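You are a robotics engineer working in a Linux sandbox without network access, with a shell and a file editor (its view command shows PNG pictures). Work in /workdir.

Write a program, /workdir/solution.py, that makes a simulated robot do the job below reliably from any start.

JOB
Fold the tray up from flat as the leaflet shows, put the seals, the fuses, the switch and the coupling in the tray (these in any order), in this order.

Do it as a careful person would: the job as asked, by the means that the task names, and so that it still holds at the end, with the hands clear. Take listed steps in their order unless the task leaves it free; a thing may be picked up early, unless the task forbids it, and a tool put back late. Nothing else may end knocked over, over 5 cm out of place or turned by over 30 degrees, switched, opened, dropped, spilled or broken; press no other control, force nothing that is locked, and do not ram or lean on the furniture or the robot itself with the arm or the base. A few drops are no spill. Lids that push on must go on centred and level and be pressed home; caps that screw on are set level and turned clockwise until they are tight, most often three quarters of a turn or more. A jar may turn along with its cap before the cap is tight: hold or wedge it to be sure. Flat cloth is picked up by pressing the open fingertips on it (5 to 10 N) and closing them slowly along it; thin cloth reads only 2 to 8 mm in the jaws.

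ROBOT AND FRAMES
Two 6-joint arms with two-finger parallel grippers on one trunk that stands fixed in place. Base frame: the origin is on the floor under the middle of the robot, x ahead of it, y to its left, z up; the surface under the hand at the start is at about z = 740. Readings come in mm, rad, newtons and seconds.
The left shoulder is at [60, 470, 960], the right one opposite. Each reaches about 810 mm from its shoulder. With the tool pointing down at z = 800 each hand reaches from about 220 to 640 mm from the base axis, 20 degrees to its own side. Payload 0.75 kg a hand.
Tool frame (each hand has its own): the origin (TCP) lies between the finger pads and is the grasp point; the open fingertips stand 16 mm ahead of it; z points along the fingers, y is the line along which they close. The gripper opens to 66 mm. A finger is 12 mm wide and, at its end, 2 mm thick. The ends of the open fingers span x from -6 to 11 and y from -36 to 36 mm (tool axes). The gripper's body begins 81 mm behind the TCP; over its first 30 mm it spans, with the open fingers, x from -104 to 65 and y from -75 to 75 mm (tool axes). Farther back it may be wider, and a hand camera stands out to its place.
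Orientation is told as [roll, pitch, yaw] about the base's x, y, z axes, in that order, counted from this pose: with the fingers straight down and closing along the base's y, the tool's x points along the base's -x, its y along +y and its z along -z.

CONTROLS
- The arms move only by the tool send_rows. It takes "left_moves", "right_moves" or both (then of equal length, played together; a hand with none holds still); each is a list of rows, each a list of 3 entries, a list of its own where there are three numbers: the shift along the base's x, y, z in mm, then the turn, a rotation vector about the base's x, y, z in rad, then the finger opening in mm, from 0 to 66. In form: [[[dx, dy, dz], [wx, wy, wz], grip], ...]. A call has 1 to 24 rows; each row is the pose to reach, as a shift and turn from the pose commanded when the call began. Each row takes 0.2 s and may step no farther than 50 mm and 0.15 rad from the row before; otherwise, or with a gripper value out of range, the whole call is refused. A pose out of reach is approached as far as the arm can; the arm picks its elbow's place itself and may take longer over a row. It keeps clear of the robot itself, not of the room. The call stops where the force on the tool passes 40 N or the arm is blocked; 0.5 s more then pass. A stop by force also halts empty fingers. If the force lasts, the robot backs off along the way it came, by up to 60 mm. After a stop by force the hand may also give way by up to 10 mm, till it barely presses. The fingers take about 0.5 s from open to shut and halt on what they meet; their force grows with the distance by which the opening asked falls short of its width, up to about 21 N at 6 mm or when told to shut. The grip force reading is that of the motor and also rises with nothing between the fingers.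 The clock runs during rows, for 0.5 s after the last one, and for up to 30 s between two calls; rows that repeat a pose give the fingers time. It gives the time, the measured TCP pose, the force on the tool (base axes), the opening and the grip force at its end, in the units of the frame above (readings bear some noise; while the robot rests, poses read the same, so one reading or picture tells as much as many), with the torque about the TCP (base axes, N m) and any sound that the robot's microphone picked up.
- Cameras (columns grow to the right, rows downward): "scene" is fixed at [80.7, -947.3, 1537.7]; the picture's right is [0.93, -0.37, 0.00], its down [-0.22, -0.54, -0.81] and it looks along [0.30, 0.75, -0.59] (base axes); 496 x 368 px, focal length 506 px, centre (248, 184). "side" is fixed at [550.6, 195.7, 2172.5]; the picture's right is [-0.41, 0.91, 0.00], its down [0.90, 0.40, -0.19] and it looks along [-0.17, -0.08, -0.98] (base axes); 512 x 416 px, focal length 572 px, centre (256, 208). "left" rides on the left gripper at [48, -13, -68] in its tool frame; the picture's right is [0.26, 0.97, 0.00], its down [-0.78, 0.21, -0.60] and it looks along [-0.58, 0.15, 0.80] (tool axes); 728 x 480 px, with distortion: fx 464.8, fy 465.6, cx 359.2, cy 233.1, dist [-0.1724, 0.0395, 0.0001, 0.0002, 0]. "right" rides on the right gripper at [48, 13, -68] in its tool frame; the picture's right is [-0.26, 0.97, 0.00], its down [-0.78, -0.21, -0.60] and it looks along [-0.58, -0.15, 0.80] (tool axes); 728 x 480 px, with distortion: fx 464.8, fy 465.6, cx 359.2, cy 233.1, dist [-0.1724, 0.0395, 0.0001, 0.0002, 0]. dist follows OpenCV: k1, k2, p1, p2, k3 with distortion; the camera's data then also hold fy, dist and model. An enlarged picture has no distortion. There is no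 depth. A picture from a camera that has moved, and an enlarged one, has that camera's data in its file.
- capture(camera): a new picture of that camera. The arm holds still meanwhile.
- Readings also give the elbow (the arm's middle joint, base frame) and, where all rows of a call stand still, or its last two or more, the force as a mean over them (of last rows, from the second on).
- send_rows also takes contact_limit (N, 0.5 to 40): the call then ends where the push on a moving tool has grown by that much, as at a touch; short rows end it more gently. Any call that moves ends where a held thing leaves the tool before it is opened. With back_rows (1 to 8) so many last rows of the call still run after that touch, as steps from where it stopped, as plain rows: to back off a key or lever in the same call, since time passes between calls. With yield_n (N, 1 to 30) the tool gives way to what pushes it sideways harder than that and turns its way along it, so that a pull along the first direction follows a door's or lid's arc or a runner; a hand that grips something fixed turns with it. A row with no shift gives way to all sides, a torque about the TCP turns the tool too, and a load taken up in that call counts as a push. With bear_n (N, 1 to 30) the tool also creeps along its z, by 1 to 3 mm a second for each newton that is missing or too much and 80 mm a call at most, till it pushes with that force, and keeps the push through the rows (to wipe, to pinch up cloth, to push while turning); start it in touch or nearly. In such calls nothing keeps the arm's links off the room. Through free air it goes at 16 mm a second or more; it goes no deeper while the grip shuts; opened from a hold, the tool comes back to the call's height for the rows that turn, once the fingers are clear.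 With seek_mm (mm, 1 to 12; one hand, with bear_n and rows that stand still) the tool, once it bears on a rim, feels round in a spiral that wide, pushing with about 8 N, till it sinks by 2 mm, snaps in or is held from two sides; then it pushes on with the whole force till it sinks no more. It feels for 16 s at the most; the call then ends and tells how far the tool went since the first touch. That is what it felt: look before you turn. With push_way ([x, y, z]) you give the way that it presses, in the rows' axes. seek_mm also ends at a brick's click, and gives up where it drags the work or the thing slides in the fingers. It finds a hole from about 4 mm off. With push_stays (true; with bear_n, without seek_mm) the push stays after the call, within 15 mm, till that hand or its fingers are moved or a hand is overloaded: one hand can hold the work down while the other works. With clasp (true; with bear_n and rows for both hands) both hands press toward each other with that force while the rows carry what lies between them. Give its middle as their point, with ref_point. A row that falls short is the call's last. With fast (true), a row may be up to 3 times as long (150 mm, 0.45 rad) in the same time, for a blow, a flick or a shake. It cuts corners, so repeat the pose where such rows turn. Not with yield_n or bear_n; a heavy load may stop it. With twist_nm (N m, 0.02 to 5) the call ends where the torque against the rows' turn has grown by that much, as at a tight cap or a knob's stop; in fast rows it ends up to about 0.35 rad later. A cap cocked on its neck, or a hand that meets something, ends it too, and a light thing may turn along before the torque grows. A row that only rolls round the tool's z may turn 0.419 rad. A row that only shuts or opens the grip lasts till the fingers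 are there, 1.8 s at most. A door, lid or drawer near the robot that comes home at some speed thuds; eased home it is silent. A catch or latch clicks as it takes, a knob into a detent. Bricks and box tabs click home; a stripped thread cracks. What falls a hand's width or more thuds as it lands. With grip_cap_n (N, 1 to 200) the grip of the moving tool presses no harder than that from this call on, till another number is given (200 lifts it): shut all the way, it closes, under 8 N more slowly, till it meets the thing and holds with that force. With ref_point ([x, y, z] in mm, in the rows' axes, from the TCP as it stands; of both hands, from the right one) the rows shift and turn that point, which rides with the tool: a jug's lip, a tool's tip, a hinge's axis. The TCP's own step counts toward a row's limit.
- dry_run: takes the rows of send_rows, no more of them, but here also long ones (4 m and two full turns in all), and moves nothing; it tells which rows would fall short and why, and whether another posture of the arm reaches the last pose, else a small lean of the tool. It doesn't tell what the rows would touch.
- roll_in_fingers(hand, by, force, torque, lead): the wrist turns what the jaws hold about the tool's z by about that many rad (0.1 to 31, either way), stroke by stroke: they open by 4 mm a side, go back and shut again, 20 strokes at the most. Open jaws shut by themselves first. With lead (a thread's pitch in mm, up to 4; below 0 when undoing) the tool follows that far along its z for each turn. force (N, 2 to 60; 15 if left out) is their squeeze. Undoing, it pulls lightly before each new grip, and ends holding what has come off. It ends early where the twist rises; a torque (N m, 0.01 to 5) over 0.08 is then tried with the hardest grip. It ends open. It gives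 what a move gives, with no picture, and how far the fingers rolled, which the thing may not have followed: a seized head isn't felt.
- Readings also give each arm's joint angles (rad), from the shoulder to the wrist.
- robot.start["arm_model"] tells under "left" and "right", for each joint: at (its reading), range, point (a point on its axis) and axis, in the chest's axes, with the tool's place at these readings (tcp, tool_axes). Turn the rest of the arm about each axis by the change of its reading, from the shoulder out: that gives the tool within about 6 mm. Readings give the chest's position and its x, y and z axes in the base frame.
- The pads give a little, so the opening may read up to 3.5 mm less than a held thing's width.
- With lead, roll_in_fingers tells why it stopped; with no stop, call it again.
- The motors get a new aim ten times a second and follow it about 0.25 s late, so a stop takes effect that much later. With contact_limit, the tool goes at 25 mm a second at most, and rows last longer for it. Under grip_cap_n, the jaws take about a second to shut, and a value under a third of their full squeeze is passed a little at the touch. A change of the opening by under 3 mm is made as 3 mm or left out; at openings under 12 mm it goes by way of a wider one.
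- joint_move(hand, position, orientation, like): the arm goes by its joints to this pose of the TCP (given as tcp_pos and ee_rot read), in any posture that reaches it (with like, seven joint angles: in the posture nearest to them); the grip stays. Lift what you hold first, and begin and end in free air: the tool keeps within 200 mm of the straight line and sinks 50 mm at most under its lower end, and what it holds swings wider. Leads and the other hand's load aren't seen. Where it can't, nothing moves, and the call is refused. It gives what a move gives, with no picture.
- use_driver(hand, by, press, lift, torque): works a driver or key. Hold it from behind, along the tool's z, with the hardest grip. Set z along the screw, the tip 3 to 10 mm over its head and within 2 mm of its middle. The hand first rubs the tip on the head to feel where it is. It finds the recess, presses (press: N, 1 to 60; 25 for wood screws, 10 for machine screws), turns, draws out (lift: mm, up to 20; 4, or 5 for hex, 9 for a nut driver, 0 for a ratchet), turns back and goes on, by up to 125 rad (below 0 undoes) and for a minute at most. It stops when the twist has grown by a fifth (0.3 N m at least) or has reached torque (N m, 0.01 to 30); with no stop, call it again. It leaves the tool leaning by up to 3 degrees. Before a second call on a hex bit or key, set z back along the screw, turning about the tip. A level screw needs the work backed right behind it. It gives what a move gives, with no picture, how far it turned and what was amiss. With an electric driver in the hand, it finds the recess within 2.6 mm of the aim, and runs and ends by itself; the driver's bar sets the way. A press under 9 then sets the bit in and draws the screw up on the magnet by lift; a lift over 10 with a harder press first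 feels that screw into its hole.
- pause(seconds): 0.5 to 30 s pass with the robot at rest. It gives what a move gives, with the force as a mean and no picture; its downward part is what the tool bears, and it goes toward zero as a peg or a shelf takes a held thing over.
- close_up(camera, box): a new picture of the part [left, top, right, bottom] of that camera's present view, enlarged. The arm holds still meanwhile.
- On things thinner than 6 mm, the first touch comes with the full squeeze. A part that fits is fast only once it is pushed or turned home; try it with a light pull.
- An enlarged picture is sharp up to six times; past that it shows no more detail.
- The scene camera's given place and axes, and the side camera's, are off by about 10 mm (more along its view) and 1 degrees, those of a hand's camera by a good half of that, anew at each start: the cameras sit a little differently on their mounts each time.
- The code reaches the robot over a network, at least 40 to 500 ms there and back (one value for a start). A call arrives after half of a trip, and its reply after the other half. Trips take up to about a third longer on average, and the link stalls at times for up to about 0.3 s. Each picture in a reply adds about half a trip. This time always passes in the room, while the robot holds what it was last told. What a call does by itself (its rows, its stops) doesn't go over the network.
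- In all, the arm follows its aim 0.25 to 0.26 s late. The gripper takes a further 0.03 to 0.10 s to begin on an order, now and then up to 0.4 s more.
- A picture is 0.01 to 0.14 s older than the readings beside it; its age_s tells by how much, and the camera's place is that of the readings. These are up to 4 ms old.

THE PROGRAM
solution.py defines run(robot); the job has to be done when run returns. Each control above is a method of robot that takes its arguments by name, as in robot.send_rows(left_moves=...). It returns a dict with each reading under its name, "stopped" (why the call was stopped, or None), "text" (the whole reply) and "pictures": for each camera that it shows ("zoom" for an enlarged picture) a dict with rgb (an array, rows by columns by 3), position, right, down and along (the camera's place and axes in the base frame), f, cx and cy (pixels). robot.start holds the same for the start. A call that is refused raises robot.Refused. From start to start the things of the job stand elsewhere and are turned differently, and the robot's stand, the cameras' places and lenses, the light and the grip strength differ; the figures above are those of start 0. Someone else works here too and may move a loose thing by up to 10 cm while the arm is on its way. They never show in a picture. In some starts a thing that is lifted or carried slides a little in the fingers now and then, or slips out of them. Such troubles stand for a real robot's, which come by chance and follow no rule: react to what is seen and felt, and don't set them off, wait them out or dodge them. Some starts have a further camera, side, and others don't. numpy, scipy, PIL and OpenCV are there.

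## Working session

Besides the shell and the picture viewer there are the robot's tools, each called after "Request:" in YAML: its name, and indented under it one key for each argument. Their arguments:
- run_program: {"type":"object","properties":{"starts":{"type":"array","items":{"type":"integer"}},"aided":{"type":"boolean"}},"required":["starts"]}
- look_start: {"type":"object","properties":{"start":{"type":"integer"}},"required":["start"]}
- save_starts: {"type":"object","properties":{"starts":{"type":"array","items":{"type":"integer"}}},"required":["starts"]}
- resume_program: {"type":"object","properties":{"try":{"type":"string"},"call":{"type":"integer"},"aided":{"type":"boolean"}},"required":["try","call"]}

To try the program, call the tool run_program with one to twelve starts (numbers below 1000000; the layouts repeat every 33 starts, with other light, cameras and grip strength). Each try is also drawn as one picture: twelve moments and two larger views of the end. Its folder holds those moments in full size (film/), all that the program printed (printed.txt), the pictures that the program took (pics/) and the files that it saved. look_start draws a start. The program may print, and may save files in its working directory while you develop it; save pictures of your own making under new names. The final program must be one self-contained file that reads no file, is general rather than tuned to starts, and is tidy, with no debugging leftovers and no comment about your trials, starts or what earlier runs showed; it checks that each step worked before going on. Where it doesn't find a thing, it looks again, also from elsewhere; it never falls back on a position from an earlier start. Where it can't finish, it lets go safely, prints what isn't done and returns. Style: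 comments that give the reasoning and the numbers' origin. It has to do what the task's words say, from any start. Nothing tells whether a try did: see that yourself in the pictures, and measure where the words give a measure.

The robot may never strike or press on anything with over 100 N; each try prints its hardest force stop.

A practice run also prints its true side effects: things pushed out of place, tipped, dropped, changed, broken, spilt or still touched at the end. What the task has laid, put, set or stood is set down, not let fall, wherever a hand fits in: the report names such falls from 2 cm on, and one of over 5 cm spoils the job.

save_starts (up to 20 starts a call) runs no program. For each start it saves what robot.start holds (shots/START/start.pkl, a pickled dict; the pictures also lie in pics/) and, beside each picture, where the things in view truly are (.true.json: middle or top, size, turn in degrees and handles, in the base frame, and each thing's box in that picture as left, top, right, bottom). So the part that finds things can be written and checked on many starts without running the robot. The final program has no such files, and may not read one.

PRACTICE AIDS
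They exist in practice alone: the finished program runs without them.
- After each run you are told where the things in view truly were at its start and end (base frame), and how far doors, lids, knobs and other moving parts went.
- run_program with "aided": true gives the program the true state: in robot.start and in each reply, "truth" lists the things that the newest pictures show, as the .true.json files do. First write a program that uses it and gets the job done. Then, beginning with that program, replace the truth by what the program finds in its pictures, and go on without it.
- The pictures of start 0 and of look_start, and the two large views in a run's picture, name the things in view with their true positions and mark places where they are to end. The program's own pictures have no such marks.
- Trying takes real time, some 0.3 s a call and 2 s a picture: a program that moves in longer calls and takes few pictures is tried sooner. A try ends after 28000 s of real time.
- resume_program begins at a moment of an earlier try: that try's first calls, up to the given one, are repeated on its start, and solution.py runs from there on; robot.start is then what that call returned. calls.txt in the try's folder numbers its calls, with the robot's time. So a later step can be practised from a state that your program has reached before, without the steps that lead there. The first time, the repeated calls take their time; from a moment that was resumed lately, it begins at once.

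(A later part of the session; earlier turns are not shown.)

```bash
cd /workdir; cat src/40_vision.py src/45_things.py src/50_survey.py src/80_job.py
```

```text
# ---------------------------------------------------------------- pictures

def bench_colour(rgb):
    """The bench is the coolest of the large bright things in a picture from high up."""
    pixels = rgb[::4, ::4].reshape(-1, 3)
    light = pixels.mean(1)
    pixels = pixels[light > 0.6 * np.percentile(light, 80)]
    warmth = (pixels[:, 0] - pixels[:, 2]) / pixels.sum(1)
    low, high = np.percentile(warmth, (8, 25))
    return np.median(pixels[(warmth >= low) & (warmth <= high)], 0)


def grown(mask, size):
    return cv2.dilate(mask.astype(np.uint8), np.ones((size, size)))


class View:
    """A hand camera's picture, balanced so that the bench is grey. The camera's place follows from
    the arm's calibration."""

    def __init__(self, picture, arm):
        self.data, self.arm, self.q = picture, arm, arm.q
        p, R = arm.forward(self.q)
        axes = Rotation.from_matrix(np.column_stack([picture[k] for k in ("right", "down", "along")])).as_matrix()
        self.mount = R.T @ (picture["position"] - p) - TIP * UP, R.T @ axes
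        self.place, self.axes = self.pose_with(arm.errors)

        rgb = cv2.GaussianBlur(picture["rgb"].astype(np.float32), (0, 0), 0.7)
        if arm.white is None:
            arm.white = bench_colour(rgb)
        rgb /= arm.white
        self.rgb = rgb / np.percentile(rgb.mean(-1)[::4, ::4], 80).astype(np.float32)
        self.light = self.rgb.mean(-1)
        red, green, blue = self.rgb.transpose(2, 0, 1)
        # Red less blue is high on the card's face, and low on the bench and on the card's dark cut edges.
        self.brown = red - blue
        self.warmth = self.brown / (self.light + 0.05)
        # Card in the shade looks warmer than card in the light, and the black hands look a little warm too.
        self.card = (self.warmth > np.interp(self.light, (0.3, 0.6), (0.6, 0.33))) & (green - blue > 0.2 * self.brown)
        dark = ((self.light < 0.42) & ~self.card & (np.ptp(self.rgb, axis=-1) < 0.2)).astype(np.uint8)
        self.hidden = grown(cv2.morphologyEx(dark, cv2.MORPH_OPEN, np.ones((15, 15))), 11) > 0

    def pose_with(self, errors):
        tip, R = self.arm.true_tool(self.q, errors)
        return tip + R @ (self.mount[0] + errors[6:9]), R @ turn(errors[9:12]) @ self.mount[1]

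    def pixels(self, points, pose=None):
        """Pixels of points in the base frame (far off the picture for those behind the camera)."""
        d, (place, axes) = self.data, pose or (self.place, self.axes)
        c = (points - place) @ axes
        depth = np.maximum(c[..., 2], 1e-3)
        x, y = c[..., 0] / depth, c[..., 1] / depth
        k, r = d["dist"], np.minimum(x * x + y * y, 1.6)
        f = 1 + k[0] * r + k[1] * r * r + k[4] * r ** 3
        x, y = x * f + 2 * k[2] * x * y + k[3] * (r + 2 * x * x), y * f + k[2] * (r + 2 * y * y) + 2 * k[3] * x * y
        return np.stack([d["cx"] + d["f"] * x, d["cy"] + d["fy"] * y], -1)

    def on_plane(self, pixels, z):
        d = self.data
        K = np.array([[d["f"], 0, d["cx"]], [0, d["fy"], d["cy"]], [0, 0, 1]])
        xy = cv2.undistortPoints(np.asarray(pixels, float).reshape(-1, 1, 2), K, vec(*d["dist"]))[:, 0]
        rays = np.c_[xy, np.ones(len(xy))] @ self.axes.T
        return self.place + rays * ((z - self.place[2]) / np.minimum(rays[:, 2:], -1e-3))

    def shadow(self, points, z):
        """Where the lines of sight through these points meet a level plane."""
        return self.place[:2] + (points - self.place)[..., :2] * (self.place[2] - z) / np.maximum(self.place[2] - points[..., 2:], 1)

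    def sample(self, image, pixels, outside=0.0):
        """The image's values at these pixels."""
        return map_coordinates(image, [pixels[..., 1] - 0.5, pixels[..., 0] - 0.5], np.float32, order=1, cval=outside)

    def votes(self, mask):
        """1 where the mask holds, -1 where it doesn't, 0 where a hand is in the way."""
        return np.where(self.hidden, 0, 2 * mask.astype(np.float32) - 1)


# ---------------------------------------------------------------- the tray in pictures

CELL = 3.0
BENCH_MAP = np.stack(np.meshgrid(np.arange(60, 840, CELL), np.arange(-600, 600, CELL), TABLE + CARD, indexing="ij"), -1)[:, :, 0]


def silhouette(view, tray):
    """The cells of the bench's map that the tray covers as seen from this camera."""
    mask = np.zeros(BENCH_MAP.shape[:2], np.float32)
    for name, corners in SHAPES.items():
        cells = (view.shadow(tray.on(name, np.c_[corners, np.full(len(corners), CARD / 2)]), TABLE + CARD) - BENCH_MAP[0, 0, :2]) / CELL
        cv2.fillConvexPoly(mask, np.round(cells[:, ::-1] * 16).astype(np.int32), 1, shift=4)
    return mask


def slide_to_fit(views, tray, reach, turns):
    """Slide the tray by up to `reach` mm and turn it by each of these degrees till it covers most of what
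    looks like card and least of what doesn't. Returns it, and the share of its seen area that is card."""
    n = int(reach / CELL)
    maps = [view.sample(view.votes(view.card), view.pixels(BENCH_MAP)) for view in views]
    padded = [np.pad(m, n) for m in maps]
    best = -np.inf, None
    for angle in turns:
        turned = tray.moved(0, 0, rad(angle))
        scores = sum(cv2.matchTemplate(m, silhouette(view, turned), cv2.TM_CCORR) for view, m in zip(views, padded))
        if scores.max() > best[0]:
            best = scores.max(), turned.moved(*CELL * (vec(*np.unravel_index(scores.argmax(), scores.shape)) - n), 0)
    seen = np.concatenate([m[silhouette(view, best[1]) > 0] for view, m in zip(views, maps)])
    return best[1], (seen > 0).sum() / max((seen != 0).sum(), 500)


def outline_of(corners, slot=False):
    """Points 3 mm apart along a panel's sides, each with the way out of the card."""
    rows = []
    for a, b in zip(corners, np.roll(corners, -1, 0)):
        out = unit([b[1] - a[1], a[0] - b[0]])
        out *= np.sign(out @ (a - corners.mean(0))) * (-1 if slot else 1)
        rows += [(*(a + (b - a) * t), 0, *out, 0) for t in np.arange(1.5, norm(b - a) - 1, 3) / norm(b - a)]
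    return np.array(rows)


def cut_edges(name):
    """A panel's outline less its creases."""
    rows = outline_of(SHAPES[name])
    for other, (parent, crease, out) in CREASES.items():
        if name in (other, parent):
            rows = rows[abs((rows[:, :3] - crease) @ out) > 0.6]
    if name and name[0] == "inner":   # the tabs are left out
        rows = rows[(abs(rows[:, 1]) < INNER_EDGE - 1) | (abs(abs(rows[:, 0]) - 35) > 14)]
    return rows


SLOTS = np.vstack([outline_of(vec((21.1, 99.7), (21.1, 104.4), (48.7, 104.4), (48.7, 99.7)) * mirror, True)
                   for mirror in itertools.product(SIGNS, SIGNS)])
BLANK_EDGES = np.vstack([cut_edges(name) for name in CREASES] + [SLOTS]) + (0, 0, CARD, 0, 0, 0)
# Slots and slits are too fine and too close to other edges to be searched for from afar.
BLANK_FINE = (abs(BLANK_EDGES[:, 0]) < 72) & (abs(BLANK_EDGES[:, 1]) < 170)


def nearest_falls(view, points, outs, alongs, reach, pose=None):
    """Search across edges, `reach` pixels either way, for where the card's colour falls off most.
    Returns the pixels found, the normals there, and the size of the fall (0 where hidden)."""
    uv, out, along = (view.pixels(points + d, pose) for d in (0, outs, alongs))
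    normals = (along - uv)[:, ::-1] * (1, -1)
    normals *= (np.sign((normals * (out - uv)).sum(1)) / (norm(normals, axis=1) + 1e-9))[:, None]
    steps = np.arange(-reach - 1, reach + 1.01, 0.5)
    profile = view.sample(view.brown, uv[:, None] + steps[:, None] * normals[:, None], np.nan)
    fall, steps = np.nan_to_num(profile[:, :-4] - profile[:, 4:]), steps[2:-2]
    i, rows = np.clip(fall.argmax(1), 1, len(steps) - 2), np.arange(len(uv))
    a, b, c = fall[rows, i - 1], fall[rows, i], fall[rows, i + 1]
    found = uv + (steps[i] + 0.5 * np.clip((a - c) / np.minimum(a - 2 * b + c, -1e-6) / 2, -1, 1))[:, None] * normals
    return found, normals, np.where(view.sample(view.hidden.astype(np.float32), found, 1) > 0, 0, b)


FALL = 0.1  # a fifth of the lit card's red less blue


# ---------------------------------------------------------------- calibration

# What the task says of the errors: joints some degrees, camera mounts about 6 mm and 0.6 degrees.
ERROR_SIZES = vec(0.02, 0.01, 0.01, 0.05, 0.03, 0.03, 6, 6, 6, 0.012, 0.012, 0.012, 1.5, 1.5, 1.5, 0.003, 0.003, 0.003)


class Sighting:
    """A camera's pose against the flat blank, and the open fingertips in the same picture."""

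    def __init__(self, view, tray):
        self.view, self.miss = view, np.inf
        tray, _ = slide_to_fit([view], tray, 70, range(-12, 13, 3))
        x = np.zeros(6)

        def pose(x):
            return view.place + x[:3], turn(x[3:]) @ view.axes
        for reach in (30, 20, 12, 6, 3, 2):
            edges = BLANK_EDGES[~BLANK_FINE] if reach > 10 else BLANK_EDGES
            points, outs = tray.at(edges[:, :3]), tray.way(edges[:, 3:])
            found, normals, fall = nearest_falls(view, points, outs, np.cross(UP, outs), reach, pose(x))
            points, found, normals = (a[fall > FALL] for a in (points, found, normals))
            if len(points) < 25:
                return
            prior = max(1, reach / 4) / vec(20, 20, 20, 0.08, 0.08, 0.08)
            fit = least_squares(lambda x: np.r_[((view.pixels(points, pose(x)) - found) * normals).sum(1), x * prior], x,
                                loss="cauchy", f_scale=max(0.4, reach / 6), x_scale=[1, 1, 1, 0.005, 0.005, 0.005])
            x = fit.x
        # The camera's pose in the tray's frame, and a weight that tells how well each part of it is known.
        self.place, self.axes = tray.local(pose(x)[0]), tray.R.T @ pose(x)[1]
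        J = fit.jac[:-6] @ np.kron(np.eye(2), tray.R)
        floor = np.diag(vec(0.3, 0.3, 0.3, 0.0015, 0.0015, 0.0015) ** 2)
        self.weight = np.linalg.cholesky(np.linalg.inv(np.linalg.inv(J.T @ J + np.diag(prior ** 2) / 100) + floor)).T
        self.miss = np.median(abs(fit.fun[:-6]))
        self.tips = [self.fingertip(side) for side in SIGNS]

    def tip_pixels(self, side, errors):
        corners = vec((-1.1, 33, 0), (9.1, 33, 0), (9.1, 35, 0)) * (1, side, 1)
        return self.view.pixels(corners, (self.view.mount[0] + errors[6:9], turn(errors[9:12]) @ self.view.mount[1]))

    def fingertip(self, side):
        """Five directions round a fingertip in the picture, and how far the finger reaches in each."""
        a, b, _ = self.tip_pixels(side, np.zeros(18))
        along = unit(b - a)
        across = -side * vec(along[1], -along[0]) * np.sign(along[1])
        ways = np.array([np.cos(t) * across + np.sin(t) * along for t in rad(vec(75, 45, 15, -8, -22))])
        dark = cv2.morphologyEx((self.view.light < 0.48).astype(np.uint8), cv2.MORPH_OPEN, np.ones((3, 3)))
        labels = cv2.connectedComponents(dark)[1]
        half = np.array_split(labels, 2, axis=1)[side > 0]
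        pixels = np.argwhere(labels == np.bincount(half[half > 0], minlength=1).argmax())[:, ::-1] + 0.5
        pixels = pixels[norm(pixels - (a + b) / 2, axis=1) < 110]
        return ways, (pixels @ ways.T).max(0, initial=-1e3)

    def tip_misses(self, errors):
        return np.concatenate([(self.tip_pixels(side, errors) @ ways.T).max(0) - reach
                               for side, (ways, reach) in zip(SIGNS, self.tips)])

    def pose_miss(self, tray, errors):
        place, axes = self.view.pose_with(errors)
        return self.weight @ np.r_[tray.local(place) - self.place, rotvec(tray.R.T @ axes @ self.axes.T)]


def calibrate(arms, sightings, tray):
    """Fit both arms' errors and the blank's place to the sightings. Returns that place, and each
    sighting's miss in units of what it should be."""
    def state(x):
        return tray.moved(*x[:3] * (10, 10, 0.05)), dict(zip(arms, x[3:].reshape(2, 18) * ERROR_SIZES))

    def misses(x):
        frame, errors = state(x)
        tips = [np.median([s.tip_misses(errors[arm]) for s in sightings if s.view.arm is arm], 0) / 0.6 for arm in arms]
        return np.concatenate([s.pose_miss(frame, errors[s.view.arm]) for s in sightings] + tips + [x[:3] / 3, x[3:]])
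    fit = least_squares(misses, np.zeros(39), loss="soft_l1", f_scale=2)
    frame, errors = state(fit.x)
    for arm in arms:
        arm.errors = errors[arm]
    return frame, np.sqrt((fit.fun[:6 * len(sightings)].reshape(-1, 6) ** 2).mean(1))
# ---------------------------------------------------------------- the leaflet and the parts

def sheet_axes(yaw):
    """Along the lower edge, up the sheet and out of it, for an A3 leaflet that leans back by 30 degrees."""
    return rot_z(yaw) @ np.column_stack([(0, -1, 0), (0.5, 0, 0.866), (-0.866, 0, 0.5)])


def find_leaflet(views):
    """Paper is a little warmer than the bench. Find the place at which points on the sheet's lower
    part look like paper, and points round it like bench. Returns it and the share of points that agree."""
    inside = [(u, v, 0) for u in np.linspace(-202, 202, 13) for v in (10, 45, 110)] + [(u * 202, v, 0) for u in SIGNS for v in (25, 75, 150)]
    beside = [(u * w, v, 0) for u in SIGNS for w in (218, 240) for v in (25, 75, 110, 150)]
    before = [(u, -0.5 * d, 0.866 * d) for u in np.linspace(-200, 200, 13) for d in (8, 22)]
    points, signs = vec(*inside, *beside, *before), np.r_[[1] * len(inside), [-1] * len(beside + before)]
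    votes = [cv2.blur(view.votes(cv2.blur(view.warmth, (5, 5)) > 0.08) * ~view.card, (5, 5)) for view in views]
    best = vec(620, 0, 0)
    for spans, steps in (((170, 330, 0.8), (14, 30, 0.08)), ((15, 30, 0.08), (3, 5, 0.016))):
        xs, ys, yaws = (middle + np.arange(-span, span + step / 2, step) for middle, span, step in zip(best, spans, steps))
        places = np.array([(x, y, TABLE + 2) for x in xs for y in ys])
        scores = np.array([sum(view.sample(vote, view.pixels(places[:, None] + points @ sheet_axes(yaw).T)) for view, vote in zip(views, votes)) * signs
                           for yaw in yaws])
        i, j = np.unravel_index(np.clip(scores, -2, 2).sum(-1).argmax(), scores.shape[:2])
        best = vec(*places[j, :2], yaws[i])
    return (places[j], sheet_axes(yaws[i])), (scores[i, j] > 0.3).mean()


class Part:
    """A part that lies on the bench or in the tray. `body` is the length, width and height of its coloured box."""

    channel, body, length = None, None, None

    def __init__(self, name):
        self.name, self.middle, self.yaw, self.floor = name, None, 0.0, TABLE

    @property
    def width(self):
        return self.body[1]

    @property
    def height(self):
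        return self.body[2]

    def distance(self, points):
        p = (points - (*self.middle, self.floor + self.height / 2)) @ rot_z(self.yaw)
        return norm(np.maximum(abs(p) - vec(self.length, self.width, self.height) / 2, 0), axis=-1)

    def corners(self, x, y, yaw, floor):
        return vec(x, y, floor) + vec(*itertools.product((-0.5, 0.5), (-0.5, 0.5), (0, 1))) * self.body @ rot_z(yaw).T

    def sightings(self, view, floor):
        """For each blob of the part's colour: how badly (mm) the box's outline fits it, and the box's place."""
        own, others = view.rgb[..., self.channel], np.delete(view.rgb, self.channel, -1).max(-1)
        mask = cv2.morphologyEx((own > self.RATIO * others + 0.03).astype(np.uint8), cv2.MORPH_OPEN, np.ones((2, 2)))
        count, labels, stats, _ = cv2.connectedComponentsWithStats(grown(mask, 7))
        ways = np.array([(np.cos(a), np.sin(a)) for a in np.arange(24) * np.pi / 12])
        z = floor + self.height / 2
        for label in range(1, count):
            if stats[label, 4] < 300:
                continue
            hull = cv2.convexHull(np.argwhere((labels == label) & (mask > 0))[:, ::-1].astype(np.int32))[:, 0] + 0.5
            outline = view.on_plane(hull, z)[:, :2]
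            reach, middle = (outline @ ways.T).max(0), (outline.min(0) + outline.max(0)) / 2
            if np.ptp(outline, axis=0).max() < 2.5 * self.body[0]:
                fit = min((least_squares(lambda x: (view.shadow(self.corners(*x, floor), z) @ ways.T).max(0) - reach, (*middle, yaw),
                                         x_scale=(1, 1, 0.03)) for yaw in (0, 1, 2)), key=lambda fit: fit.cost)
                yield (np.sqrt(np.mean(fit.fun ** 2)), *self.whole(view, fit.x[:2], fit.x[2], floor))

    def whole(self, view, middle, yaw, floor):
        return middle, yaw


class Seals(Part):
    channel, RATIO, body, length = 2, 1.3, vec(70, 45, 22), 70


class Fuses(Part):
    channel, RATIO, body, length = 1, 1.25, vec(55, 34, 20), 55


class Switch(Part):
    channel, RATIO, body, length = 0, 2.0, vec(48, 30, 24), 73

    def whole(self, view, middle, yaw, floor):
        """The black head and its plunger stand out at one end of the red body."""
        def light(yaw):
            spots = vec(*middle, floor) + vec(*itertools.product((28, 32, 36), (-6, 0, 6), (12, 20))) @ rot_z(yaw).T
            return view.sample(view.rgb[..., 0], view.pixels(spots), 0.6).mean()
        yaw = min((yaw, yaw + np.pi), key=light)
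        return middle + rot_z(yaw)[:2, 0] * (self.length - self.body[0]) / 2, yaw


class Coupling(Part):
    """As grey as the bench, but with a dark bore in its top and an orange spider that shows at its side."""

    body, length = vec(34, 34, 30), 34

    def sightings(self, view, floor):
        red, green, blue = view.rgb.transpose(2, 0, 1)
        orange = np.argwhere((red > 1.55 * green + 0.02) & (green > 1.35 * blue) & (red > 0.3))[:, ::-1] + 0.5
        if not len(orange):
            return
        spider = view.on_plane(orange, floor + 15)[:, :2]
        around = cv2.morphologyEx(view.light, cv2.MORPH_CLOSE, np.ones((41, 41)))
        count, labels, stats, middles = cv2.connectedComponentsWithStats((view.light < 0.45 * around).astype(np.uint8))
        ring = np.array([(np.cos(a), np.sin(a), 0) for a in np.arange(16) * np.pi / 8])
        for label in np.flatnonzero((stats[:, 4] > 12) & (stats[:, 4] < 1500)):
            middle = view.on_plane(middles[label] + 0.5, floor + self.height)[0]
            bore, face = (view.sample(view.light, view.pixels(middle + np.vstack([r * ring for r in radii]))) for radii in ((1, 3), (8, 11, 14)))
            near = (norm(spider - middle[:2], axis=1) < 26).sum()
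            if near >= 3 and bore.max() < 0.7 * face.min():
                yield 10 * face.std() / face.mean() + 2 * bore.mean() / face.mean(), middle[:2], 0.0
# ---------------------------------------------------------------- looking

def looking(azimuth, tilt, roll=0.0):
    """Tool axes with the fingers tilted toward an azimuth. At no roll the camera looks that way too,
    36 degrees higher than the fingers."""
    return rot_z(azimuth) @ rot_y(-tilt) @ FINGERS_DOWN @ rot_z(roll)


def aimed_at(point, R, height, gap=0):
    """The pose, this high over the bench, from which a point lies in the clear upper half of the picture."""
    sight = R @ vec(-0.33, 0, 0.94)
    eye = point - sight * (TABLE + height + 84 * -R[2, 2] - point[2]) / -sight[2]
    return Pose(eye - R @ vec(48, 0, -84), R, gap)


def survey_poses(arm):
    """From over the leaflet's top, three shut-handed pictures cover all that an arm reaches."""
    s = arm.side
    return [Pose((x, y * s, 1005), looking(azimuth * s, tilt)) for x, y, azimuth, tilt in
            ((250, 350, -0.25, -0.15), (250, 125, -0.45, -0.15), (420, 400, -0.6, -0.2))]


def calibration_poses(arm, tray):
    """Poses over the blank's near end, with the wrist turned and bent in many ways."""
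    s, poses = arm.side, []
    for azimuth, tilt, roll, height in ((1.0, 0.1, 0.6, 150), (1.5, 0.45, 0, 110), (0.3, 0.3, -0.8, 130), (1.0, 0.5, 0, 90),
                                        (1.2, 0, -0.4, 120), (1.9, 0.1, 0.3, 100), (0.7, 0.35, 0.9, 110), (1.3, 0.3, 0, 160)):
        R = looking(-azimuth * s, tilt, roll * s)
        sight = R @ vec(-0.3, 0, 0.95)
        point = tray.at(0, 110 * s, 0) + sight * height / sight[2]
        poses.append(Pose((max(point[0], 290), *point[1:]), R, 66))
    return poses
# ---------------------------------------------------------------- the job

class Job:
    def __init__(self, robot):
        self.rig = Rig(robot)
        self.tray = None
        self.parts = [Seals("seals"), Switch("switch"), Fuses("fuses"), Coupling("coupling")]

    def survey(self):
        """Find the blank, calibrate both arms on it, and then place the leaflet and the parts."""
        rig, views = self.rig, []
        for arm in rig.arms:
            rig.jump(arm, survey_poses(arm)[0])
        for poses in zip(*map(survey_poses, rig.arms)):
            rig.glide(dict(zip(rig.arms, poses)))
            views += [rig.look(arm) for arm in rig.arms]
        tray, share = slide_to_fit(views, Frame(400, 0, 0), 220, range(-88, 89, 4))
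        if share < 0.65:
            raise Failed("the blank isn't in sight")
        rig.room.leaflet, _ = find_leaflet(views)
        rig.glide({arm: rest_pose(arm) for arm in rig.arms})

        sightings = []
        for arm in rig.arms:
            good = 0
            for pose in calibration_poses(arm, tray):
                if good < 5 and rig.clearance(arm, pose) > 25:
                    rig.glide({arm: pose})
                    sightings.append(Sighting(rig.look(arm), tray))
                    good += sightings[-1].miss < 0.45
            rig.glide({arm: rest_pose(arm)})
            if good < 3:
                raise Failed(f"the {arm.name} hand's camera doesn't find the blank")
        self.sightings, self.views = sightings, views
        self.tray, misses = calibrate(rig.arms, [s for s in sightings if s.miss < 0.45], tray)
        say('cal', [round(s.miss, 2) for s in sightings], misses)
        for arm in rig.arms:
            rig.resync(arm, arm.aim, 66)
        for view in views:
            view.place, view.axes = view.pose_with(view.arm.errors)
        rig.room.leaflet, share = find_leaflet(views)
```

```bash
cd /workdir; cat src/60_fold.py; cat e.py; cat mock.py; cat off.py
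```

```text
# ---------------------------------------------------------------- folding strokes

YIELD = 15.0  # degrees up to which a crease springs all the way back


def kept(bend):
    """The angle that a crease keeps after it was bent this far."""
    return 0.62 * (bend - YIELD)


class Stroke:
    """One way for one hand to do a step: its key poses (the first in free air), the card's points at each of
    them, whether the fingers are meant to touch that card, and a cost (in mm of clearance) for being second best."""
    card, touches, cost = (), True, 0.0


def lowest_corner(R):
    """The tool x of that corner of a fingertip (which spans x = -1 to 9) that is lowest."""
    return 4 - 5 * np.clip(R[2, 0] * 20, -1, 1)


class Hold(Stroke):
    """The shut fingers pin a flat panel to the bench, leaning out of the other hand's way."""

    PRESS = 18.0  # N; with the joints' friction on top, much more trips the robot's 40 N stop
    touches = False

    def __init__(self, arm, tray, spot, lean, spin, card):
        R = tray.hand((0, -arm.side * np.sin(lean), -np.cos(lean)), (0, arm.side, 0)) @ rot_z(spin)
        self.arm, self.pose = arm, Pose(tray.at(*spot, CARD), R, 0, (lowest_corner(R), 0, 0))
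        self.keys, self.card = [self.pose.but(85 * UP), self.pose.but(push=-self.PRESS * UP)], [(), card]
        self.cost = 10 * lean + abs(spin) + abs(spot[1]) / 6 * (abs(spot[1]) < HALF_LENGTH)

    def press(self, rig):
        rig.travel(self.arm, self.keys[0])
        rig.move({self.arm: self.pose.but(7 * UP)}, 15)
        rig.move({self.arm: [self.pose, self.keys[1]]}, 3)

    def lift(self, rig):
        rig.move({self.arm: [self.pose, self.pose.but(6 * UP)]}, 3)
        rig.move({self.arm: self.keys[0]})


def holds(arm, tray, spots, card):
    return [Hold(arm, tray, spot, lean, spin, card)
            for spot in spots for lean in (0.2, 0.4, 0.55, 0.7) for spin in (0, np.pi / 2, -np.pi / 2, np.pi)]


class StartEar(Stroke):
    """The flat blank offers only its 3 mm edge. One finger presses next to an ear's crease, the other
    squeezes the ear's end, and the hand rolls about the first: friction takes the ear along."""

    PRESS, SQUEEZE = 17.0, 5.0  # N; the ear needs 0.7 N, and a harder squeeze pops the soft pad off the edge
    LEVEL, ROLL = -2.2, 32.0    # degrees; the first puts the outer fingertip just over the bench
    WIDTH = 62.5

    def __init__(self, arm, tray, side, lean, flip):
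        self.arm, self.ear = arm, ("ear", side, arm.side)
        self.spot, self.axis = tray.at(88 * side, EAR_CREASE * arm.side, CARD), tray.way(arm.side, 0, 0)
        # The hand leans, if it must, along the crease toward its shoulder.
        back = self.axis * np.sign(self.axis @ (arm.shoulder - self.spot))
        self.R = tool_axes(-np.cos(lean) * UP - np.sin(lean) * back, flip * back)
        self.outer = np.sign(self.R[:, 1] @ tray.way(0, arm.side, 0))
        self.keys = [self.pose(self.LEVEL).but(80 * UP)] + [self.pose(a, self.PRESS) for a in np.linspace(self.LEVEL, self.ROLL, 4)]
        self.cost = 20 * abs(lean)

    def pose(self, roll, press=0.0, gap=66, span=66):
        return Pose(self.spot, turn(self.axis * rad(roll)) @ self.R, gap,
                    (lowest_corner(self.R), -self.outer * span / 2, 0), -press * UP)

    def work(self, rig):
        arm, roll = self.arm, self.LEVEL
        rig.travel(arm, self.keys[0])
        rig.move({arm: self.pose(roll).but(8 * UP)})
        rig.settle(arm, 1.0, axes=(0, 1))
        rig.move({arm: [self.pose(roll), self.keys[1]]}, 3)
        rig.move({arm: [self.pose(roll, self.PRESS, 0, self.WIDTH)] * 6}, grip_cap_n=self.SQUEEZE)
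        while roll < self.ROLL and arm.gap > self.WIDTH - 14:
            roll = min(roll + 12, self.ROLL)
            rig.move({arm: self.pose(roll, self.PRESS, 0, self.WIDTH)}, 6)
        # Open and roll back before rising, or the outer finger hooks the ear.
        rig.move({arm: [self.pose(roll, 0, 0, arm.gap), self.pose(roll, 0, 66, arm.gap).but(3 * UP)]}, 8)
        rig.move({arm: [self.pose(roll).but(3 * UP), self.pose(self.LEVEL).but(5 * UP)]}, 12)
        rig.move({arm: self.keys[0]})


def ear_starts(arm, tray, side):
    return [StartEar(arm, tray, side, lean, flip) for lean in (0, 0.15, -0.15, 0.3, -0.3, 0.45) for flip in (1, -1)]


def dragging(tray, goal):
    """The motion, as a turn and a shift for t from 0 to 1, that slides the tray to another place."""
    def motion(t):
        now = Frame(*tray.numbers + np.clip(1.5 * t - 0.25, 0, 1) * (goal.numbers - tray.numbers))
        R = now.R @ tray.R.T
        return R, now.origin - R @ tray.origin + min(14, 84 * t, 2 + 84 * (1 - t)) * UP
    return motion


def tipping(tray, panel, angle):
    """The motion that tips the tray about a panel's crease while that panel lies still."""
    _, crease, out = CREASES[panel]

    def motion(t):
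        R = turn(tray.way(np.cross(UP, out)) * rad(angle * t))
        return R, tray.at(crease) - R @ tray.at(crease)
    return motion


class Grip(Stroke):
    """The jaws take hold of the card and move the tray."""

    def __init__(self, arm, pose, width, squeeze, motion, card, entry=None):
        self.arm, self.pose, self.width, self.squeeze, self.motion = arm, pose, width, squeeze, motion
        self.entry = entry or pose
        self.keys = [self.entry.but(70 * UP)] + [self.moved(t, pose.gap) for t in np.linspace(0, 1, 4)]
        self.card = [()] + [card @ R.T + shift for R, shift in map(motion, np.linspace(0, 1, 4))]

    def moved(self, t, gap=0):
        R, shift = self.motion(t)
        return Pose(R @ self.pose.point + shift, R @ self.pose.R, gap, self.pose.at)

    def holds(self):
        return self.width - 4 < self.arm.gap < self.width + 4

    def take(self, rig):
        arm = self.arm
        rig.travel(arm, self.keys[0])
        rig.move({arm: self.entry.but(20 * UP)})
        rig.settle(arm, 1.0)
        rig.move({arm: self.entry}, 4)
        rig.settle(arm, 1.0)
        rig.move({arm: [self.pose] + [self.moved(0)] * 4}, 6, grip_cap_n=5)
        rig.move({arm: [self.moved(0)] * 2}, grip_cap_n=self.squeeze)
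        return self.holds()

    def carry(self, rig, start, end):
        rig.move({self.arm: [self.moved(t) for t in np.linspace(start, end, 13)[1:]]}, 10)

    def let_go(self, rig):
        open_ = self.arm.goal.but(gap=self.pose.gap)
        rig.move({self.arm: [open_] * 3})
        rig.move({self.arm: open_.but(70 * UP)}, 15)


def gripping(arm, tray, lean, flip):
    """Tool axes for jaws that close across the tray, leaning toward their own end of it."""
    return tray.hand((0, -arm.side * np.sin(lean), -np.cos(lean)), (0, flip * arm.side, 0))


def ear_grips(arm, tray, side, motion):
    """A started ear stands clear of the end wall beside it, so the jaws can take it by its two side edges."""
    grips, card = [], tray.card_points()
    for lean, flip in itertools.product((0, 0.15, 0.3, -0.15), (1, -1)):
        R = gripping(arm, tray, lean, flip)
        pose = Pose(tray.at(92.5 * side, (130 + 15 * lean) * arm.side, CARD + 1), R, 62, (lowest_corner(R), 0, 0))
        grips.append(Grip(arm, pose, 45, 11, motion, card))
        grips[-1].cost = 20 * abs(lean)
    return grips


def wall_grips(arm, tray, side, motion):
    grips, card = [], tray.card_points()
    for y, lean, flip in itertools.product((45, 80), (0.1, 0.3, 0.5, 0.7), (1, -1)):
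        pose = Pose(tray.on(("wall", side), side * (WALL_EDGE - 9), y * arm.side, CARD / 2), gripping(arm, tray, lean, flip), 30, (4, 0, -8))
        grips.append(Grip(arm, pose, 2, 15, motion, card))
        grips[-1].cost = 10 * lean + y / 20
    return grips


def tipped_points(tray, panel, motion):
    """Points on the rims of all that rises while this panel is pinned."""
    def rises(name):
        return name is None or name != panel and rises(CREASES[name][0])
    rims = np.vstack([tray.on(name, RIMS[name]) for name in SHAPES if rises(name)])
    points = np.vstack([rims @ R.T + shift for R, shift in map(motion, (0, 0.5, 1))])
    return points[points[:, 2] > TABLE + 8]


def drag(rig, grip):
    if grip.take(rig):
        grip.carry(rig, 0, 1)
    say('    dragged', grip.arm.gap, grip.arm.where(grip.pose.at) - grip.arm.goal.point)
    grip.let_go(rig)


def tip_up(rig, grip, hold):
    """A crease is too stiff to be bent by friction on a flat panel's edge. So one hand pins the panel and
    the other tips the rest of the tray up: that gives the crease a set, and the panel stands off the bench."""
    if grip.take(rig):
        say('    took', grip.arm.gap)
        hold.press(rig)
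        grip.carry(rig, 0, 1)
        say('    tipped', grip.arm.gap, peek(rig, hold.arm, (0, 0, 728, 480)))
        grip.carry(rig, 1, 0.4)
        hold.lift(rig)
        grip.carry(rig, 0.4, 0)
    grip.let_go(rig)


class PushWall(Stroke):
    """One open finger, slanted like a ramp, takes a long wall round its crease."""

    RAMP, GAP, DEPTH = 0.2, 50.0, 11.0
    FORCE, PRELOAD = 4.0, 3.0  # N: what bends the crease, and the push toward it that keeps the edge on the ramp

    def __init__(self, arm, tray, side, y, lean, flip, bend):
        self.arm, self.tray, self.side, self.y, self.bend = arm, tray, side, y, bend
        self.wall = "wall", side
        self.start = deg(tray.folds[self.wall])
        self.R = turn(tray.way(0, side * self.RAMP, 0)) @ gripping(arm, tray, lean, flip)
        self.finger = vec(lowest_corner(self.R), np.sign(self.R[:, 1] @ tray.way(side, 0, 0)) * self.GAP / 2, 0)
        angles = np.linspace(self.start, bend, 4)
        self.keys = [self.pose(self.start, 9).but(75 * UP)] + [self.pose(a) for a in angles]
        self.card = [()] + [tray.card_points([{self.wall: a}]) for a in angles]
        self.cost = 10 * lean + abs(y) / 12

    def pose(self, angle, off=0.0):
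        tray = self.tray.folded({self.wall: angle})
        R = tray.panel(self.wall)[0]
        load = 0 if off else np.clip((angle - self.start) / YIELD, 0, 1)
        push = load * (self.FORCE * R[:, 2] - self.PRELOAD * np.clip((70 - angle) / 30, 0, 1) * self.side * R[:, 0])
        if angle < 90 - deg(self.RAMP):
            # The wall's edge rides on the finger's face, above the tip,
            depth = min(self.DEPTH + 8 * load * np.clip((75 - angle) / 25, 0, 1), (WALL_EDGE - HALF_WIDTH) * np.sin(rad(angle)) - 2)
            return Pose(tray.on(self.wall, self.side * (WALL_EDGE + off), self.y, 0), self.R, self.GAP, self.finger - depth * UP, push)
        # and later the tip bears on the wall's back.
        return Pose(tray.on(self.wall, self.side * (WALL_EDGE - self.DEPTH), self.y, -off), self.R, self.GAP, self.finger, push)

    def reached(self):
        x, _, z = self.tray.local(self.arm.where(self.finger)) - (self.side * HALF_WIDTH, 0, CARD / 2)
        return deg(np.arctan2(z, self.side * x) + CARD / 2 / np.hypot(x, z))

    def work(self, rig):
        arm = self.arm
        rig.travel(arm, self.keys[0])
        rig.move({arm: self.pose(self.start, 9)}, 15)
        rig.move({arm: [self.pose(a) for a in np.arange(self.start, 50, 4)]}, 4)
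        tell(rig, arm, self.tray, 'in ' + peek(rig, arm, (0, 0, 728, 480)))
        rig.move({arm: [self.pose(a) for a in np.arange(50, self.bend - 8, 4)]}, 4)
        tell(rig, arm, self.tray, 'up')
        aim = self.bend - 8
        for _ in range(4):
            aim += np.clip(self.bend - self.reached(), 2, 12)
            rig.move({arm: self.pose(aim)}, 3)
            if self.reached() > self.bend - 1.5:
                break
        say('    reached', self.reached(), peek(rig, arm, (0, 0, 728, 480)))
        rest = kept(self.bend) - 8
        rig.move({arm: [self.pose(a, 0.1) for a in np.arange(self.bend - 10, rest, -10)] + [self.pose(rest, 12)]}, 10)
        rig.move({arm: arm.goal.but(60 * UP)})


def wall_pushes(arm, tray, side, bend):
    return [PushWall(arm, tray, side, y * arm.side, lean, flip, bend)
            for y in (45, 70, 92) for lean in (0.1, 0.3, 0.5) for flip in (1, -1)]


def ear_turns(arm, tray, side, bend):
    """Pushed from behind, an ear tilts its wall inward and digs into the end wall; so the jaws take it by its
    faces and turn with it. They hold it 48 mm out, where the inner finger still fits beside the wall at the end.
    Where the wrist can't roll that far, the open jaws come down already turned by `lead` degrees."""
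    ear, spot = ("ear", side, arm.side), (side * 98, arm.side * 153, CARD / 2)
    grips = []
    for lead, flip in itertools.product((0, 20, 35), (1, -1)):
        start = deg(tray.folds[ear]) + lead
        R0, shift0 = tray.folded({ear: start}).panel(ear)

        def motion(t, start=start, R0=R0, shift0=shift0):
            R, shift = tray.folded({ear: start + t * (bend - start)}).panel(ear)
            return R @ R0.T, shift - R @ R0.T @ shift0 + min(1.5, 6 * t) * UP
        R = tool_axes(-side * R0[:, 0], flip * R0[:, 1])
        grips.append(Grip(arm, Pose(R0 @ spot + shift0, R, 36, (4, 0, 0)), 2, 8, motion, np.zeros((0, 3)),
                          Pose(tray.on(ear, spot), R, 36, (4, 0, 0))))
        grips[-1].cost, grips[-1].rest = lead / 5, (kept(bend) - start) / (bend - start)
    return grips


def turn_ear(rig, grip, hold):
    hold.press(rig)
    if grip.take(rig):
        grip.carry(rig, 0, 0.5)
        tell(rig, grip.arm, rig.tray, 'half ' + peek(rig, grip.arm, (0, 0, 728, 480)))
        grip.carry(rig, 0.5, 1)
        tell(rig, grip.arm, rig.tray, 'ear ' + peek(rig, grip.arm, (0, 0, 728, 480)))
        grip.carry(rig, 1, grip.rest)
    grip.let_go(rig)
    hold.lift(rig)


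class RollEnd(Stroke):
    """The shut fingers scoop an end flap up and push its inner wall over the ears. The jaws open on the way, so
    that one finger backs the outer wall while the other takes the inner wall down, and close to click it home."""

    WIDE = 47.0  # the opening at which both fingers first touch
    LOW = 13.0   # the tabs scrape over the floor at the end, and jam unless they are pushed from this low

    def __init__(self, arm, tray, lean, tilt, flip):
        self.arm, self.tray, self.lean, self.tilt, self.flip = arm, tray, lean, tilt, flip
        self.keys = [self.entry().but(80 * UP), self.entry()] + [self.pose(a) for a in (10, 60, 100, 150, 210, 270)]
        self.cost = 20 * abs(tilt) + 20 * (0.75 - lean)

    def hand(self, lean):
        return turn(self.tray.way(0, self.tilt, 0)) @ self.tray.hand((0, -self.arm.side * np.sin(lean), -np.cos(lean)), (self.flip, 0, 0))

    def entry(self):
        return Pose(self.tray.at(0, (INNER_EDGE + 14) * self.arm.side, 8), self.hand(self.lean), 0, (4, 0, 0))

    def pose(self, slope):
        """The pose at which the inner wall has turned this far from flat: 270 degrees is home."""
        end = self.arm.side
        outer = min(0.88 * slope, 90)  # till it stands, the outer wall leaves the other two creases an eighth of the bend
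        curl = slope - outer
        top = np.clip(curl - 13, curl / 2, 99)  # the top crease gives first, till the top lies on the ears
        tray = self.tray.folded({("outer", end): outer, ("top", end): top, ("inner", end): curl - top})
        point = tray.on(("inner", end), 0, (INNER_CREASE + np.interp(curl, (60, 150), (33, 43))) * end, 0)
        if curl > 150:
            point[2] = TABLE + self.LOW + abs(curl - 160) / 8
        lean = np.interp(curl, (60, 90, 110, 125), (self.lean, 0.38, 0.1, 0))
        across = HALF_LENGTH + 1 - end * self.tray.local(point)[1]
        gap = across / np.cos(lean) if curl > 60 else np.interp(slope, (55, 85), (0, self.WIDE))
        R = self.hand(lean)
        # It takes 1 N to raise the outer wall and 3 N to curl the rest; once both fingers touch, they balance.
        push = tray.panel(("inner", end))[0][:, 2] * np.interp(slope, (15, 40, 95, 115, 150, 180), (0, 1, 1, 3, 3, 0))
        return Pose(point, R, gap, (4, -np.sign(R[:, 1] @ self.tray.way(0, end, 0)) * gap / 2, 0), push)

    def work(self, rig):
        arm = self.arm
        rig.travel(arm, self.keys[0])
        rig.move({arm: [self.entry(), self.pose(5)]}, 12)
        rig.move({arm: [self.pose(s) for s in range(10, 136, 5)]}, 12, grip_cap_n=200)
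        home = Pose(self.pose(270).tip, self.hand(0))
        try:
            # In one call: between two, the robot would take the closing fold for a thing that slips out.
            rig.move({arm: [self.pose(s) for s in range(144, 271, 7)] + [home] * 3}, 30)
        except Slipped:
            pass
        tell(rig, arm, self.tray, 'shut ' + peek(rig, arm, (0, 0, 728, 480)))
        rig.move({arm: [home.but(-5 * UP)] * 2}, 2)
        tell(rig, arm, self.tray, 'down ' + peek(rig, arm, (0, 0, 728, 480)))
        rig.move({arm: [arm.goal.but(gap=26)] * 2})
        tell(rig, arm, self.tray, 'open ' + peek(rig, arm, (0, 0, 728, 480)))
        rig.move({arm: arm.goal.but(80 * UP)}, 15)


def end_rolls(arm, tray):
    return [RollEnd(arm, tray, lean, tilt, flip) for lean in (0.75, 0.6) for tilt in (0, -0.2, 0.2) for flip in (1, -1)]
def run(robot):
    job=Job(Counter(robot,0))
    try: job.survey()
    except Failed as e: say('FAILED',e); return
    keep('survey',job.views+[s.view for s in job.sightings],tray=job.tray.numbers)
    say(state(job.tray),'true',state(true_tray()))
    for a in job.rig.arms: say(a.errors/ERROR_SIZES)
"""Kinematic stand-in, only to check reach and syntax of solution.py offline. usage: mock.py [start]"""
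import sys,os,runpy,pickle,base64,numpy as np,time
os.makedirs('/tmp/mk',exist_ok=True); os.chdir('/tmp/mk')
G=runpy.run_path('/workdir/solution.py'); g=G['run'].__globals__
from scipy.spatial.transform import Rotation as Rot
class M:
    class Refused(Exception): pass
    def __init__(s):
        s.st=pickle.load(open('/workdir/shots/%s/start.pkl'%(sys.argv[1] if len(sys.argv)>1 else 28),'rb')); s.arms={h:g['Arm'](h) for h in('left','right')}; s.t=0; s.n=0
        s.P={h:(np.array(s.st[h+'_tcp_pos']),Rot.from_euler('xyz',s.st[h+'_ee_rot']).as_matrix()@g['FINGERS_DOWN']) for h in s.arms}; s.g={h:66 for h in s.arms}
        if 'CK' in g:
            d=pickle.loads(base64.b64decode(g['CK']))
            for h,a in zip(s.arms,d['arms']): s.P[h]=s.arms[h].forward(a['aim'])
        s.start=s.rep(); s.start['pictures']=s.st['pictures']
        import glob,json
        s.start['truth']=[t for f in glob.glob('/workdir/shots/%s/pics/*.true.json'%(sys.argv[1] if len(sys.argv)>1 else 28)) for t in json.load(open(f))['things']]
    def rep(s):
        r=dict(stopped=None,text='',t=s.t,truth=[]); s.n+=1
        for h,(p,R) in s.P.items():
            q=s.arms[h].inverse(p,R)
            r.update({h+'_tcp_pos':p.tolist(),h+'_ee_rot':Rot.from_matrix(R@g['FINGERS_DOWN']).as_euler('xyz').tolist(),h+'_joint angles':np.insert(q,2,0).tolist(),h+'_finger_gap':s.g[h],h+'_finger_force':0,h+'_wrist_force':[0,0,0],h+'_torque':[0,0,0]})
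        return r
    def send_rows(s,**k):
        for h in s.arms:
            rows=k.get(h+'_moves')
            if rows:
                pp,RR=np.zeros(3),np.eye(3)
                for d,w,gap in rows:
                    R=g['turn'](w)
                    assert np.linalg.norm(d-pp)<=50 and np.linalg.norm(g['rotvec'](R@RR.T))<=.15 and 0<=gap<=66,'row refused'
                    pp,RR=np.array(d),R
                s.P[h]=(s.P[h][0]+pp,RR@s.P[h][1]); s.g[h]=58 if gap==0 else gap; n=len(rows)
        s.t+=.2*n+.8; return s.rep()
    def joint_move(s,hand,position,orientation,like=None): s.P[hand]=(np.array(position),Rot.from_euler('xyz',orientation).as_matrix()@g['FINGERS_DOWN']); return s.rep()
    def dry_run(s,**k): return dict(text="fine")
    def pause(s,seconds): return s.rep()
    def capture(s,camera): r=s.rep(); r['pictures']=s.st['pictures']; return r
    def close_up(s,camera,box): r=s.rep(); r['pictures']={'zoom':s.st['pictures'][camera]}; return r
g['MOCK']=True
m=M(); G['run'](m); print('mock ok: calls',m.n,'t %.0f'%m.t)
"offline access to the sources"
import glob,json,pickle,numpy as np
for f in sorted(glob.glob('/workdir/src/[0-9]*.py')): exec(compile(open(f).read(),f,'exec'))
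np.set_printoptions(precision=1,suppress=True,linewidth=170)
from lay import truth
class Still:
    def __init__(s,n): s.start=pickle.load(open(f'/workdir/shots/{n}/start.pkl','rb'))
def load(n):
    r=Still(n); rig=Rig(r); return rig,{a.name:View(r.start['pictures'][a.name],a) for a in rig.arms},truth(n)
def say(*a): print(*a)
_src=open('/workdir/src/dev.py').read().replace("LOG=open('log.txt','w')","").replace("def say(*a): print(*a,file=LOG,flush=True)",""); exec(_src)
_M={c:v.mount for c,v in load(0)[1].items()}
def pics(d):
    "views from a run's pics folder, uncalibrated"
    arms={c:Arm(c) for c in _M}; out=[]
    for f in sorted(glob.glob(d+'/pics/*_left.json')+glob.glob(d+'/pics/*_right.json')):
        if f.split('/')[-1].startswith('000'): continue
        j=json.load(open(f)); c=f.split('_')[-1][:-5]; a=arms[c]
        R=Rotation.from_matrix(np.column_stack([j[k] for k in('right','down','along')])).as_matrix()@_M[c][1].T
        a.q=a.inverse(vec(*j['position'])-R@(_M[c][0]+TIP*UP),R); j['rgb']=cv2.imread(f[:-4]+'png')[...,::-1].copy(); j['position']=vec(*j['position']); out.append(View(j,a))
    return out
def dots(im,uv,col,r=2):
    for u in uv: cv2.circle(im,tuple(np.clip(u,-999,2000).astype(int).tolist()),r,col,-1)
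def canvas(v,hid=True):
    im=np.clip(v.rgb[...,::-1]*190,0,255).astype(np.uint8).copy()
    if hid: im[v.hidden]=(60,0,60)
    return im
def sheet(tiles,cols,w=420):
    t=[cv2.resize(x,(w,w*x.shape[0]//x.shape[1]),interpolation=cv2.INTER_AREA) for x in tiles]
    while len(t)%cols: t.append(t[0]*0)
    cv2.imwrite('/workdir/my/a.png',np.vstack([np.hstack(t[i:i+cols]) for i in range(0,len(t),cols)]))
LEAF=vec((-210,0,0),(210,0,0),(210,297,0),(-210,297,0)); LEAF=np.vstack([np.linspace(a,b,20) for a,b in zip(LEAF,np.roll(LEAF,-1,0))])
```

```bash
cd /workdir; ls runs | tail -12; f=$(ls -d runs/049*)/solution.py; awk '/^def run/{p=1} p' $f | cut -c1-260 | grep -v '^CK=' | head -50; cat $(ls -d runs/049*)/log.txt | cut -c1-220 | tail -22; cat lay.py; nproc
```

```text
043_start1
044_start1
045_start1
046_start1
047_start1
048_start1
049_start1
050_start11
050_start15
050_start20
050_start28
050_start6
def run(robot):
    try: go(robot)
    except Failed as e: say('FAILED',e)
def go(robot):
    rig,tray=resume(robot); L,R=rig.arms; M='MOCK' in globals()
    tray=Frame(*true_tray().numbers+rig.more['off'])
    rig.move({L:[L.goal]*4},grip_cap_n=12)
    rig.move({R:R.goal.but((0,-130,40))})
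    z0=tray.local(L.where())[2]; s=54.7-z0; say('z0',z0); R0=L.goal.R; o=np.sign(R0[:,1]@tray.way(0,1,0)); base=L.goal.tip; base[2]=TABLE+54.7
    base=base+tray.way(0,4.7,0)
    def pose(a,f):
        d=(s+9.4*np.sin(a))/np.cos(a); g=9.4*np.cos(a)+d*np.sin(a)
        return Pose(base,turn(tray.way(a,0,0))@R0,0,(0,o*g/2,-s),-f*UP)
    rig.move({L:pose(0,6)},2); tell(rig,L,tray,'pre '+peek(rig,R,(0,0,728,480)))
    for a in (4,8,12,16,20,24):
        rig.move({L:pose(rad(a),6)},4); tell(rig,L,tray,'a %d '%a+peek(rig,R,(0,0,728,480)))
    rig.move({L:[L.goal.but(gap=40,push=(0,0,0))]*2}); rig.robot.pause(seconds=10);say(peek(rig,R,(0,0,728,480)))
z0 23.14946523606227
   pre lbe=89.6 lfe=89.6 liw=108.7 low=89.9 lwt=71.4 rbe=64.3 rfe=64.8 @[[367.0, 23.0, 742.0]] l at [  3.  112.9  54.3] want [  4.  110.3  54.7] felt [-2.7  2.7  3.8] F [ 6.4 -7.1 -4.4] gap 8.7  
   a 4 lbe=90.0 lfe=90.0 liw=104.6 low=90.5 lwt=75.6 rbe=64.3 rfe=64.9 @[[367.0, 22.0, 741.0]] l at [  2.4 111.3  53.7] want [  4.  110.3  54.7] felt [-0.8  0.6  0.1] F [-10.   13.3   9.2] gap 9.0  
   !! call 315 heard: click, click
   a 8 lbe=90.0 lfe=90.0 liw=101.0 low=90.5 lwt=79.4 rbe=64.3 rfe=64.9 @[[367.0, 22.0, 741.0]] l at [  2.1 110.6  53.5] want [  4.  110.3  54.7] felt [ 0.7 -0.2  3.4] F [-10.4  13.    9. ] gap 10.0  ['heard: click, click
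   a 12 lbe=90.0 lfe=90.0 liw=101.0 low=90.5 lwt=79.4 rbe=64.3 rfe=64.9 @[[367.0, 22.0, 741.0]] l at [  2.8 110.4  53.4] want [  4.  110.3  54.7] felt [ 0.1 -0.2  8.6] F [-10.1  11.    6.7] gap 12.2  
   a 16 lbe=90.0 lfe=90.0 liw=101.0 low=90.5 lwt=79.4 rbe=64.3 rfe=64.9 @[[367.0, 21.0, 741.0]] l at [  3.  109.9  53.5] want [  4.  110.3  54.7] felt [-0.7  0.3  9.4] F [-9.2 11.6  6.6] gap 14.5  
   a 20 lbe=90.0 lfe=90.0 liw=100.9 low=90.5 lwt=79.5 rbe=64.3 rfe=64.9 @[[368.0, 21.0, 741.0]] l at [  3.2 109.8  53.4] want [  4.  110.3  54.7] felt [ 0.3 -0.9  5.1] F [-10.3  13.2   8.2] gap 17.4  
   a 24 lbe=90.0 lfe=90.0 liw=100.9 low=90.5 lwt=79.5 rbe=64.3 rfe=64.9 @[[368.0, 21.0, 741.0]] l at [  3.5 109.6  53.4] want [  4.  110.3  54.7] felt [-2.8  1.6  8.4] F [-10.5  13.1   9.1] gap 19.9  
lbe=89.6 lfe=89.6 liw=100.1 low=89.6 lwt=79.0 rbe=64.3 rfe=64.9 @[[368.0, 20.0, 741.0]]
import json,glob,numpy as np,pickle
def truth(s):
    T={}
    for f in glob.glob(f'/workdir/shots/{s}/pics/*.true.json'):
        for t in json.load(open(f))['things']: T[t['name']]=t
    return T
if __name__=='__main__':
  names=set()
  for s in range(33):
    T=truth(s); names|=set(T)
    st=pickle.load(open(f'shots/{s}/start.pkl','rb'))
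    f=lambda n:('%4d %4d %4d'%(*T[n]['centre'][:2],(T[n]['yaw']+(90 if n=='tray' else 0)+90)%180-90) if n in T else ' '*14)
    print('%2d'%s,'S' if 'side' in st['pictures'] else '-',' | '.join(f(n) for n in('tray','seals','switch','fuses','coupling')))
  print([n for n in names if not n.startswith('tray')])
2
```

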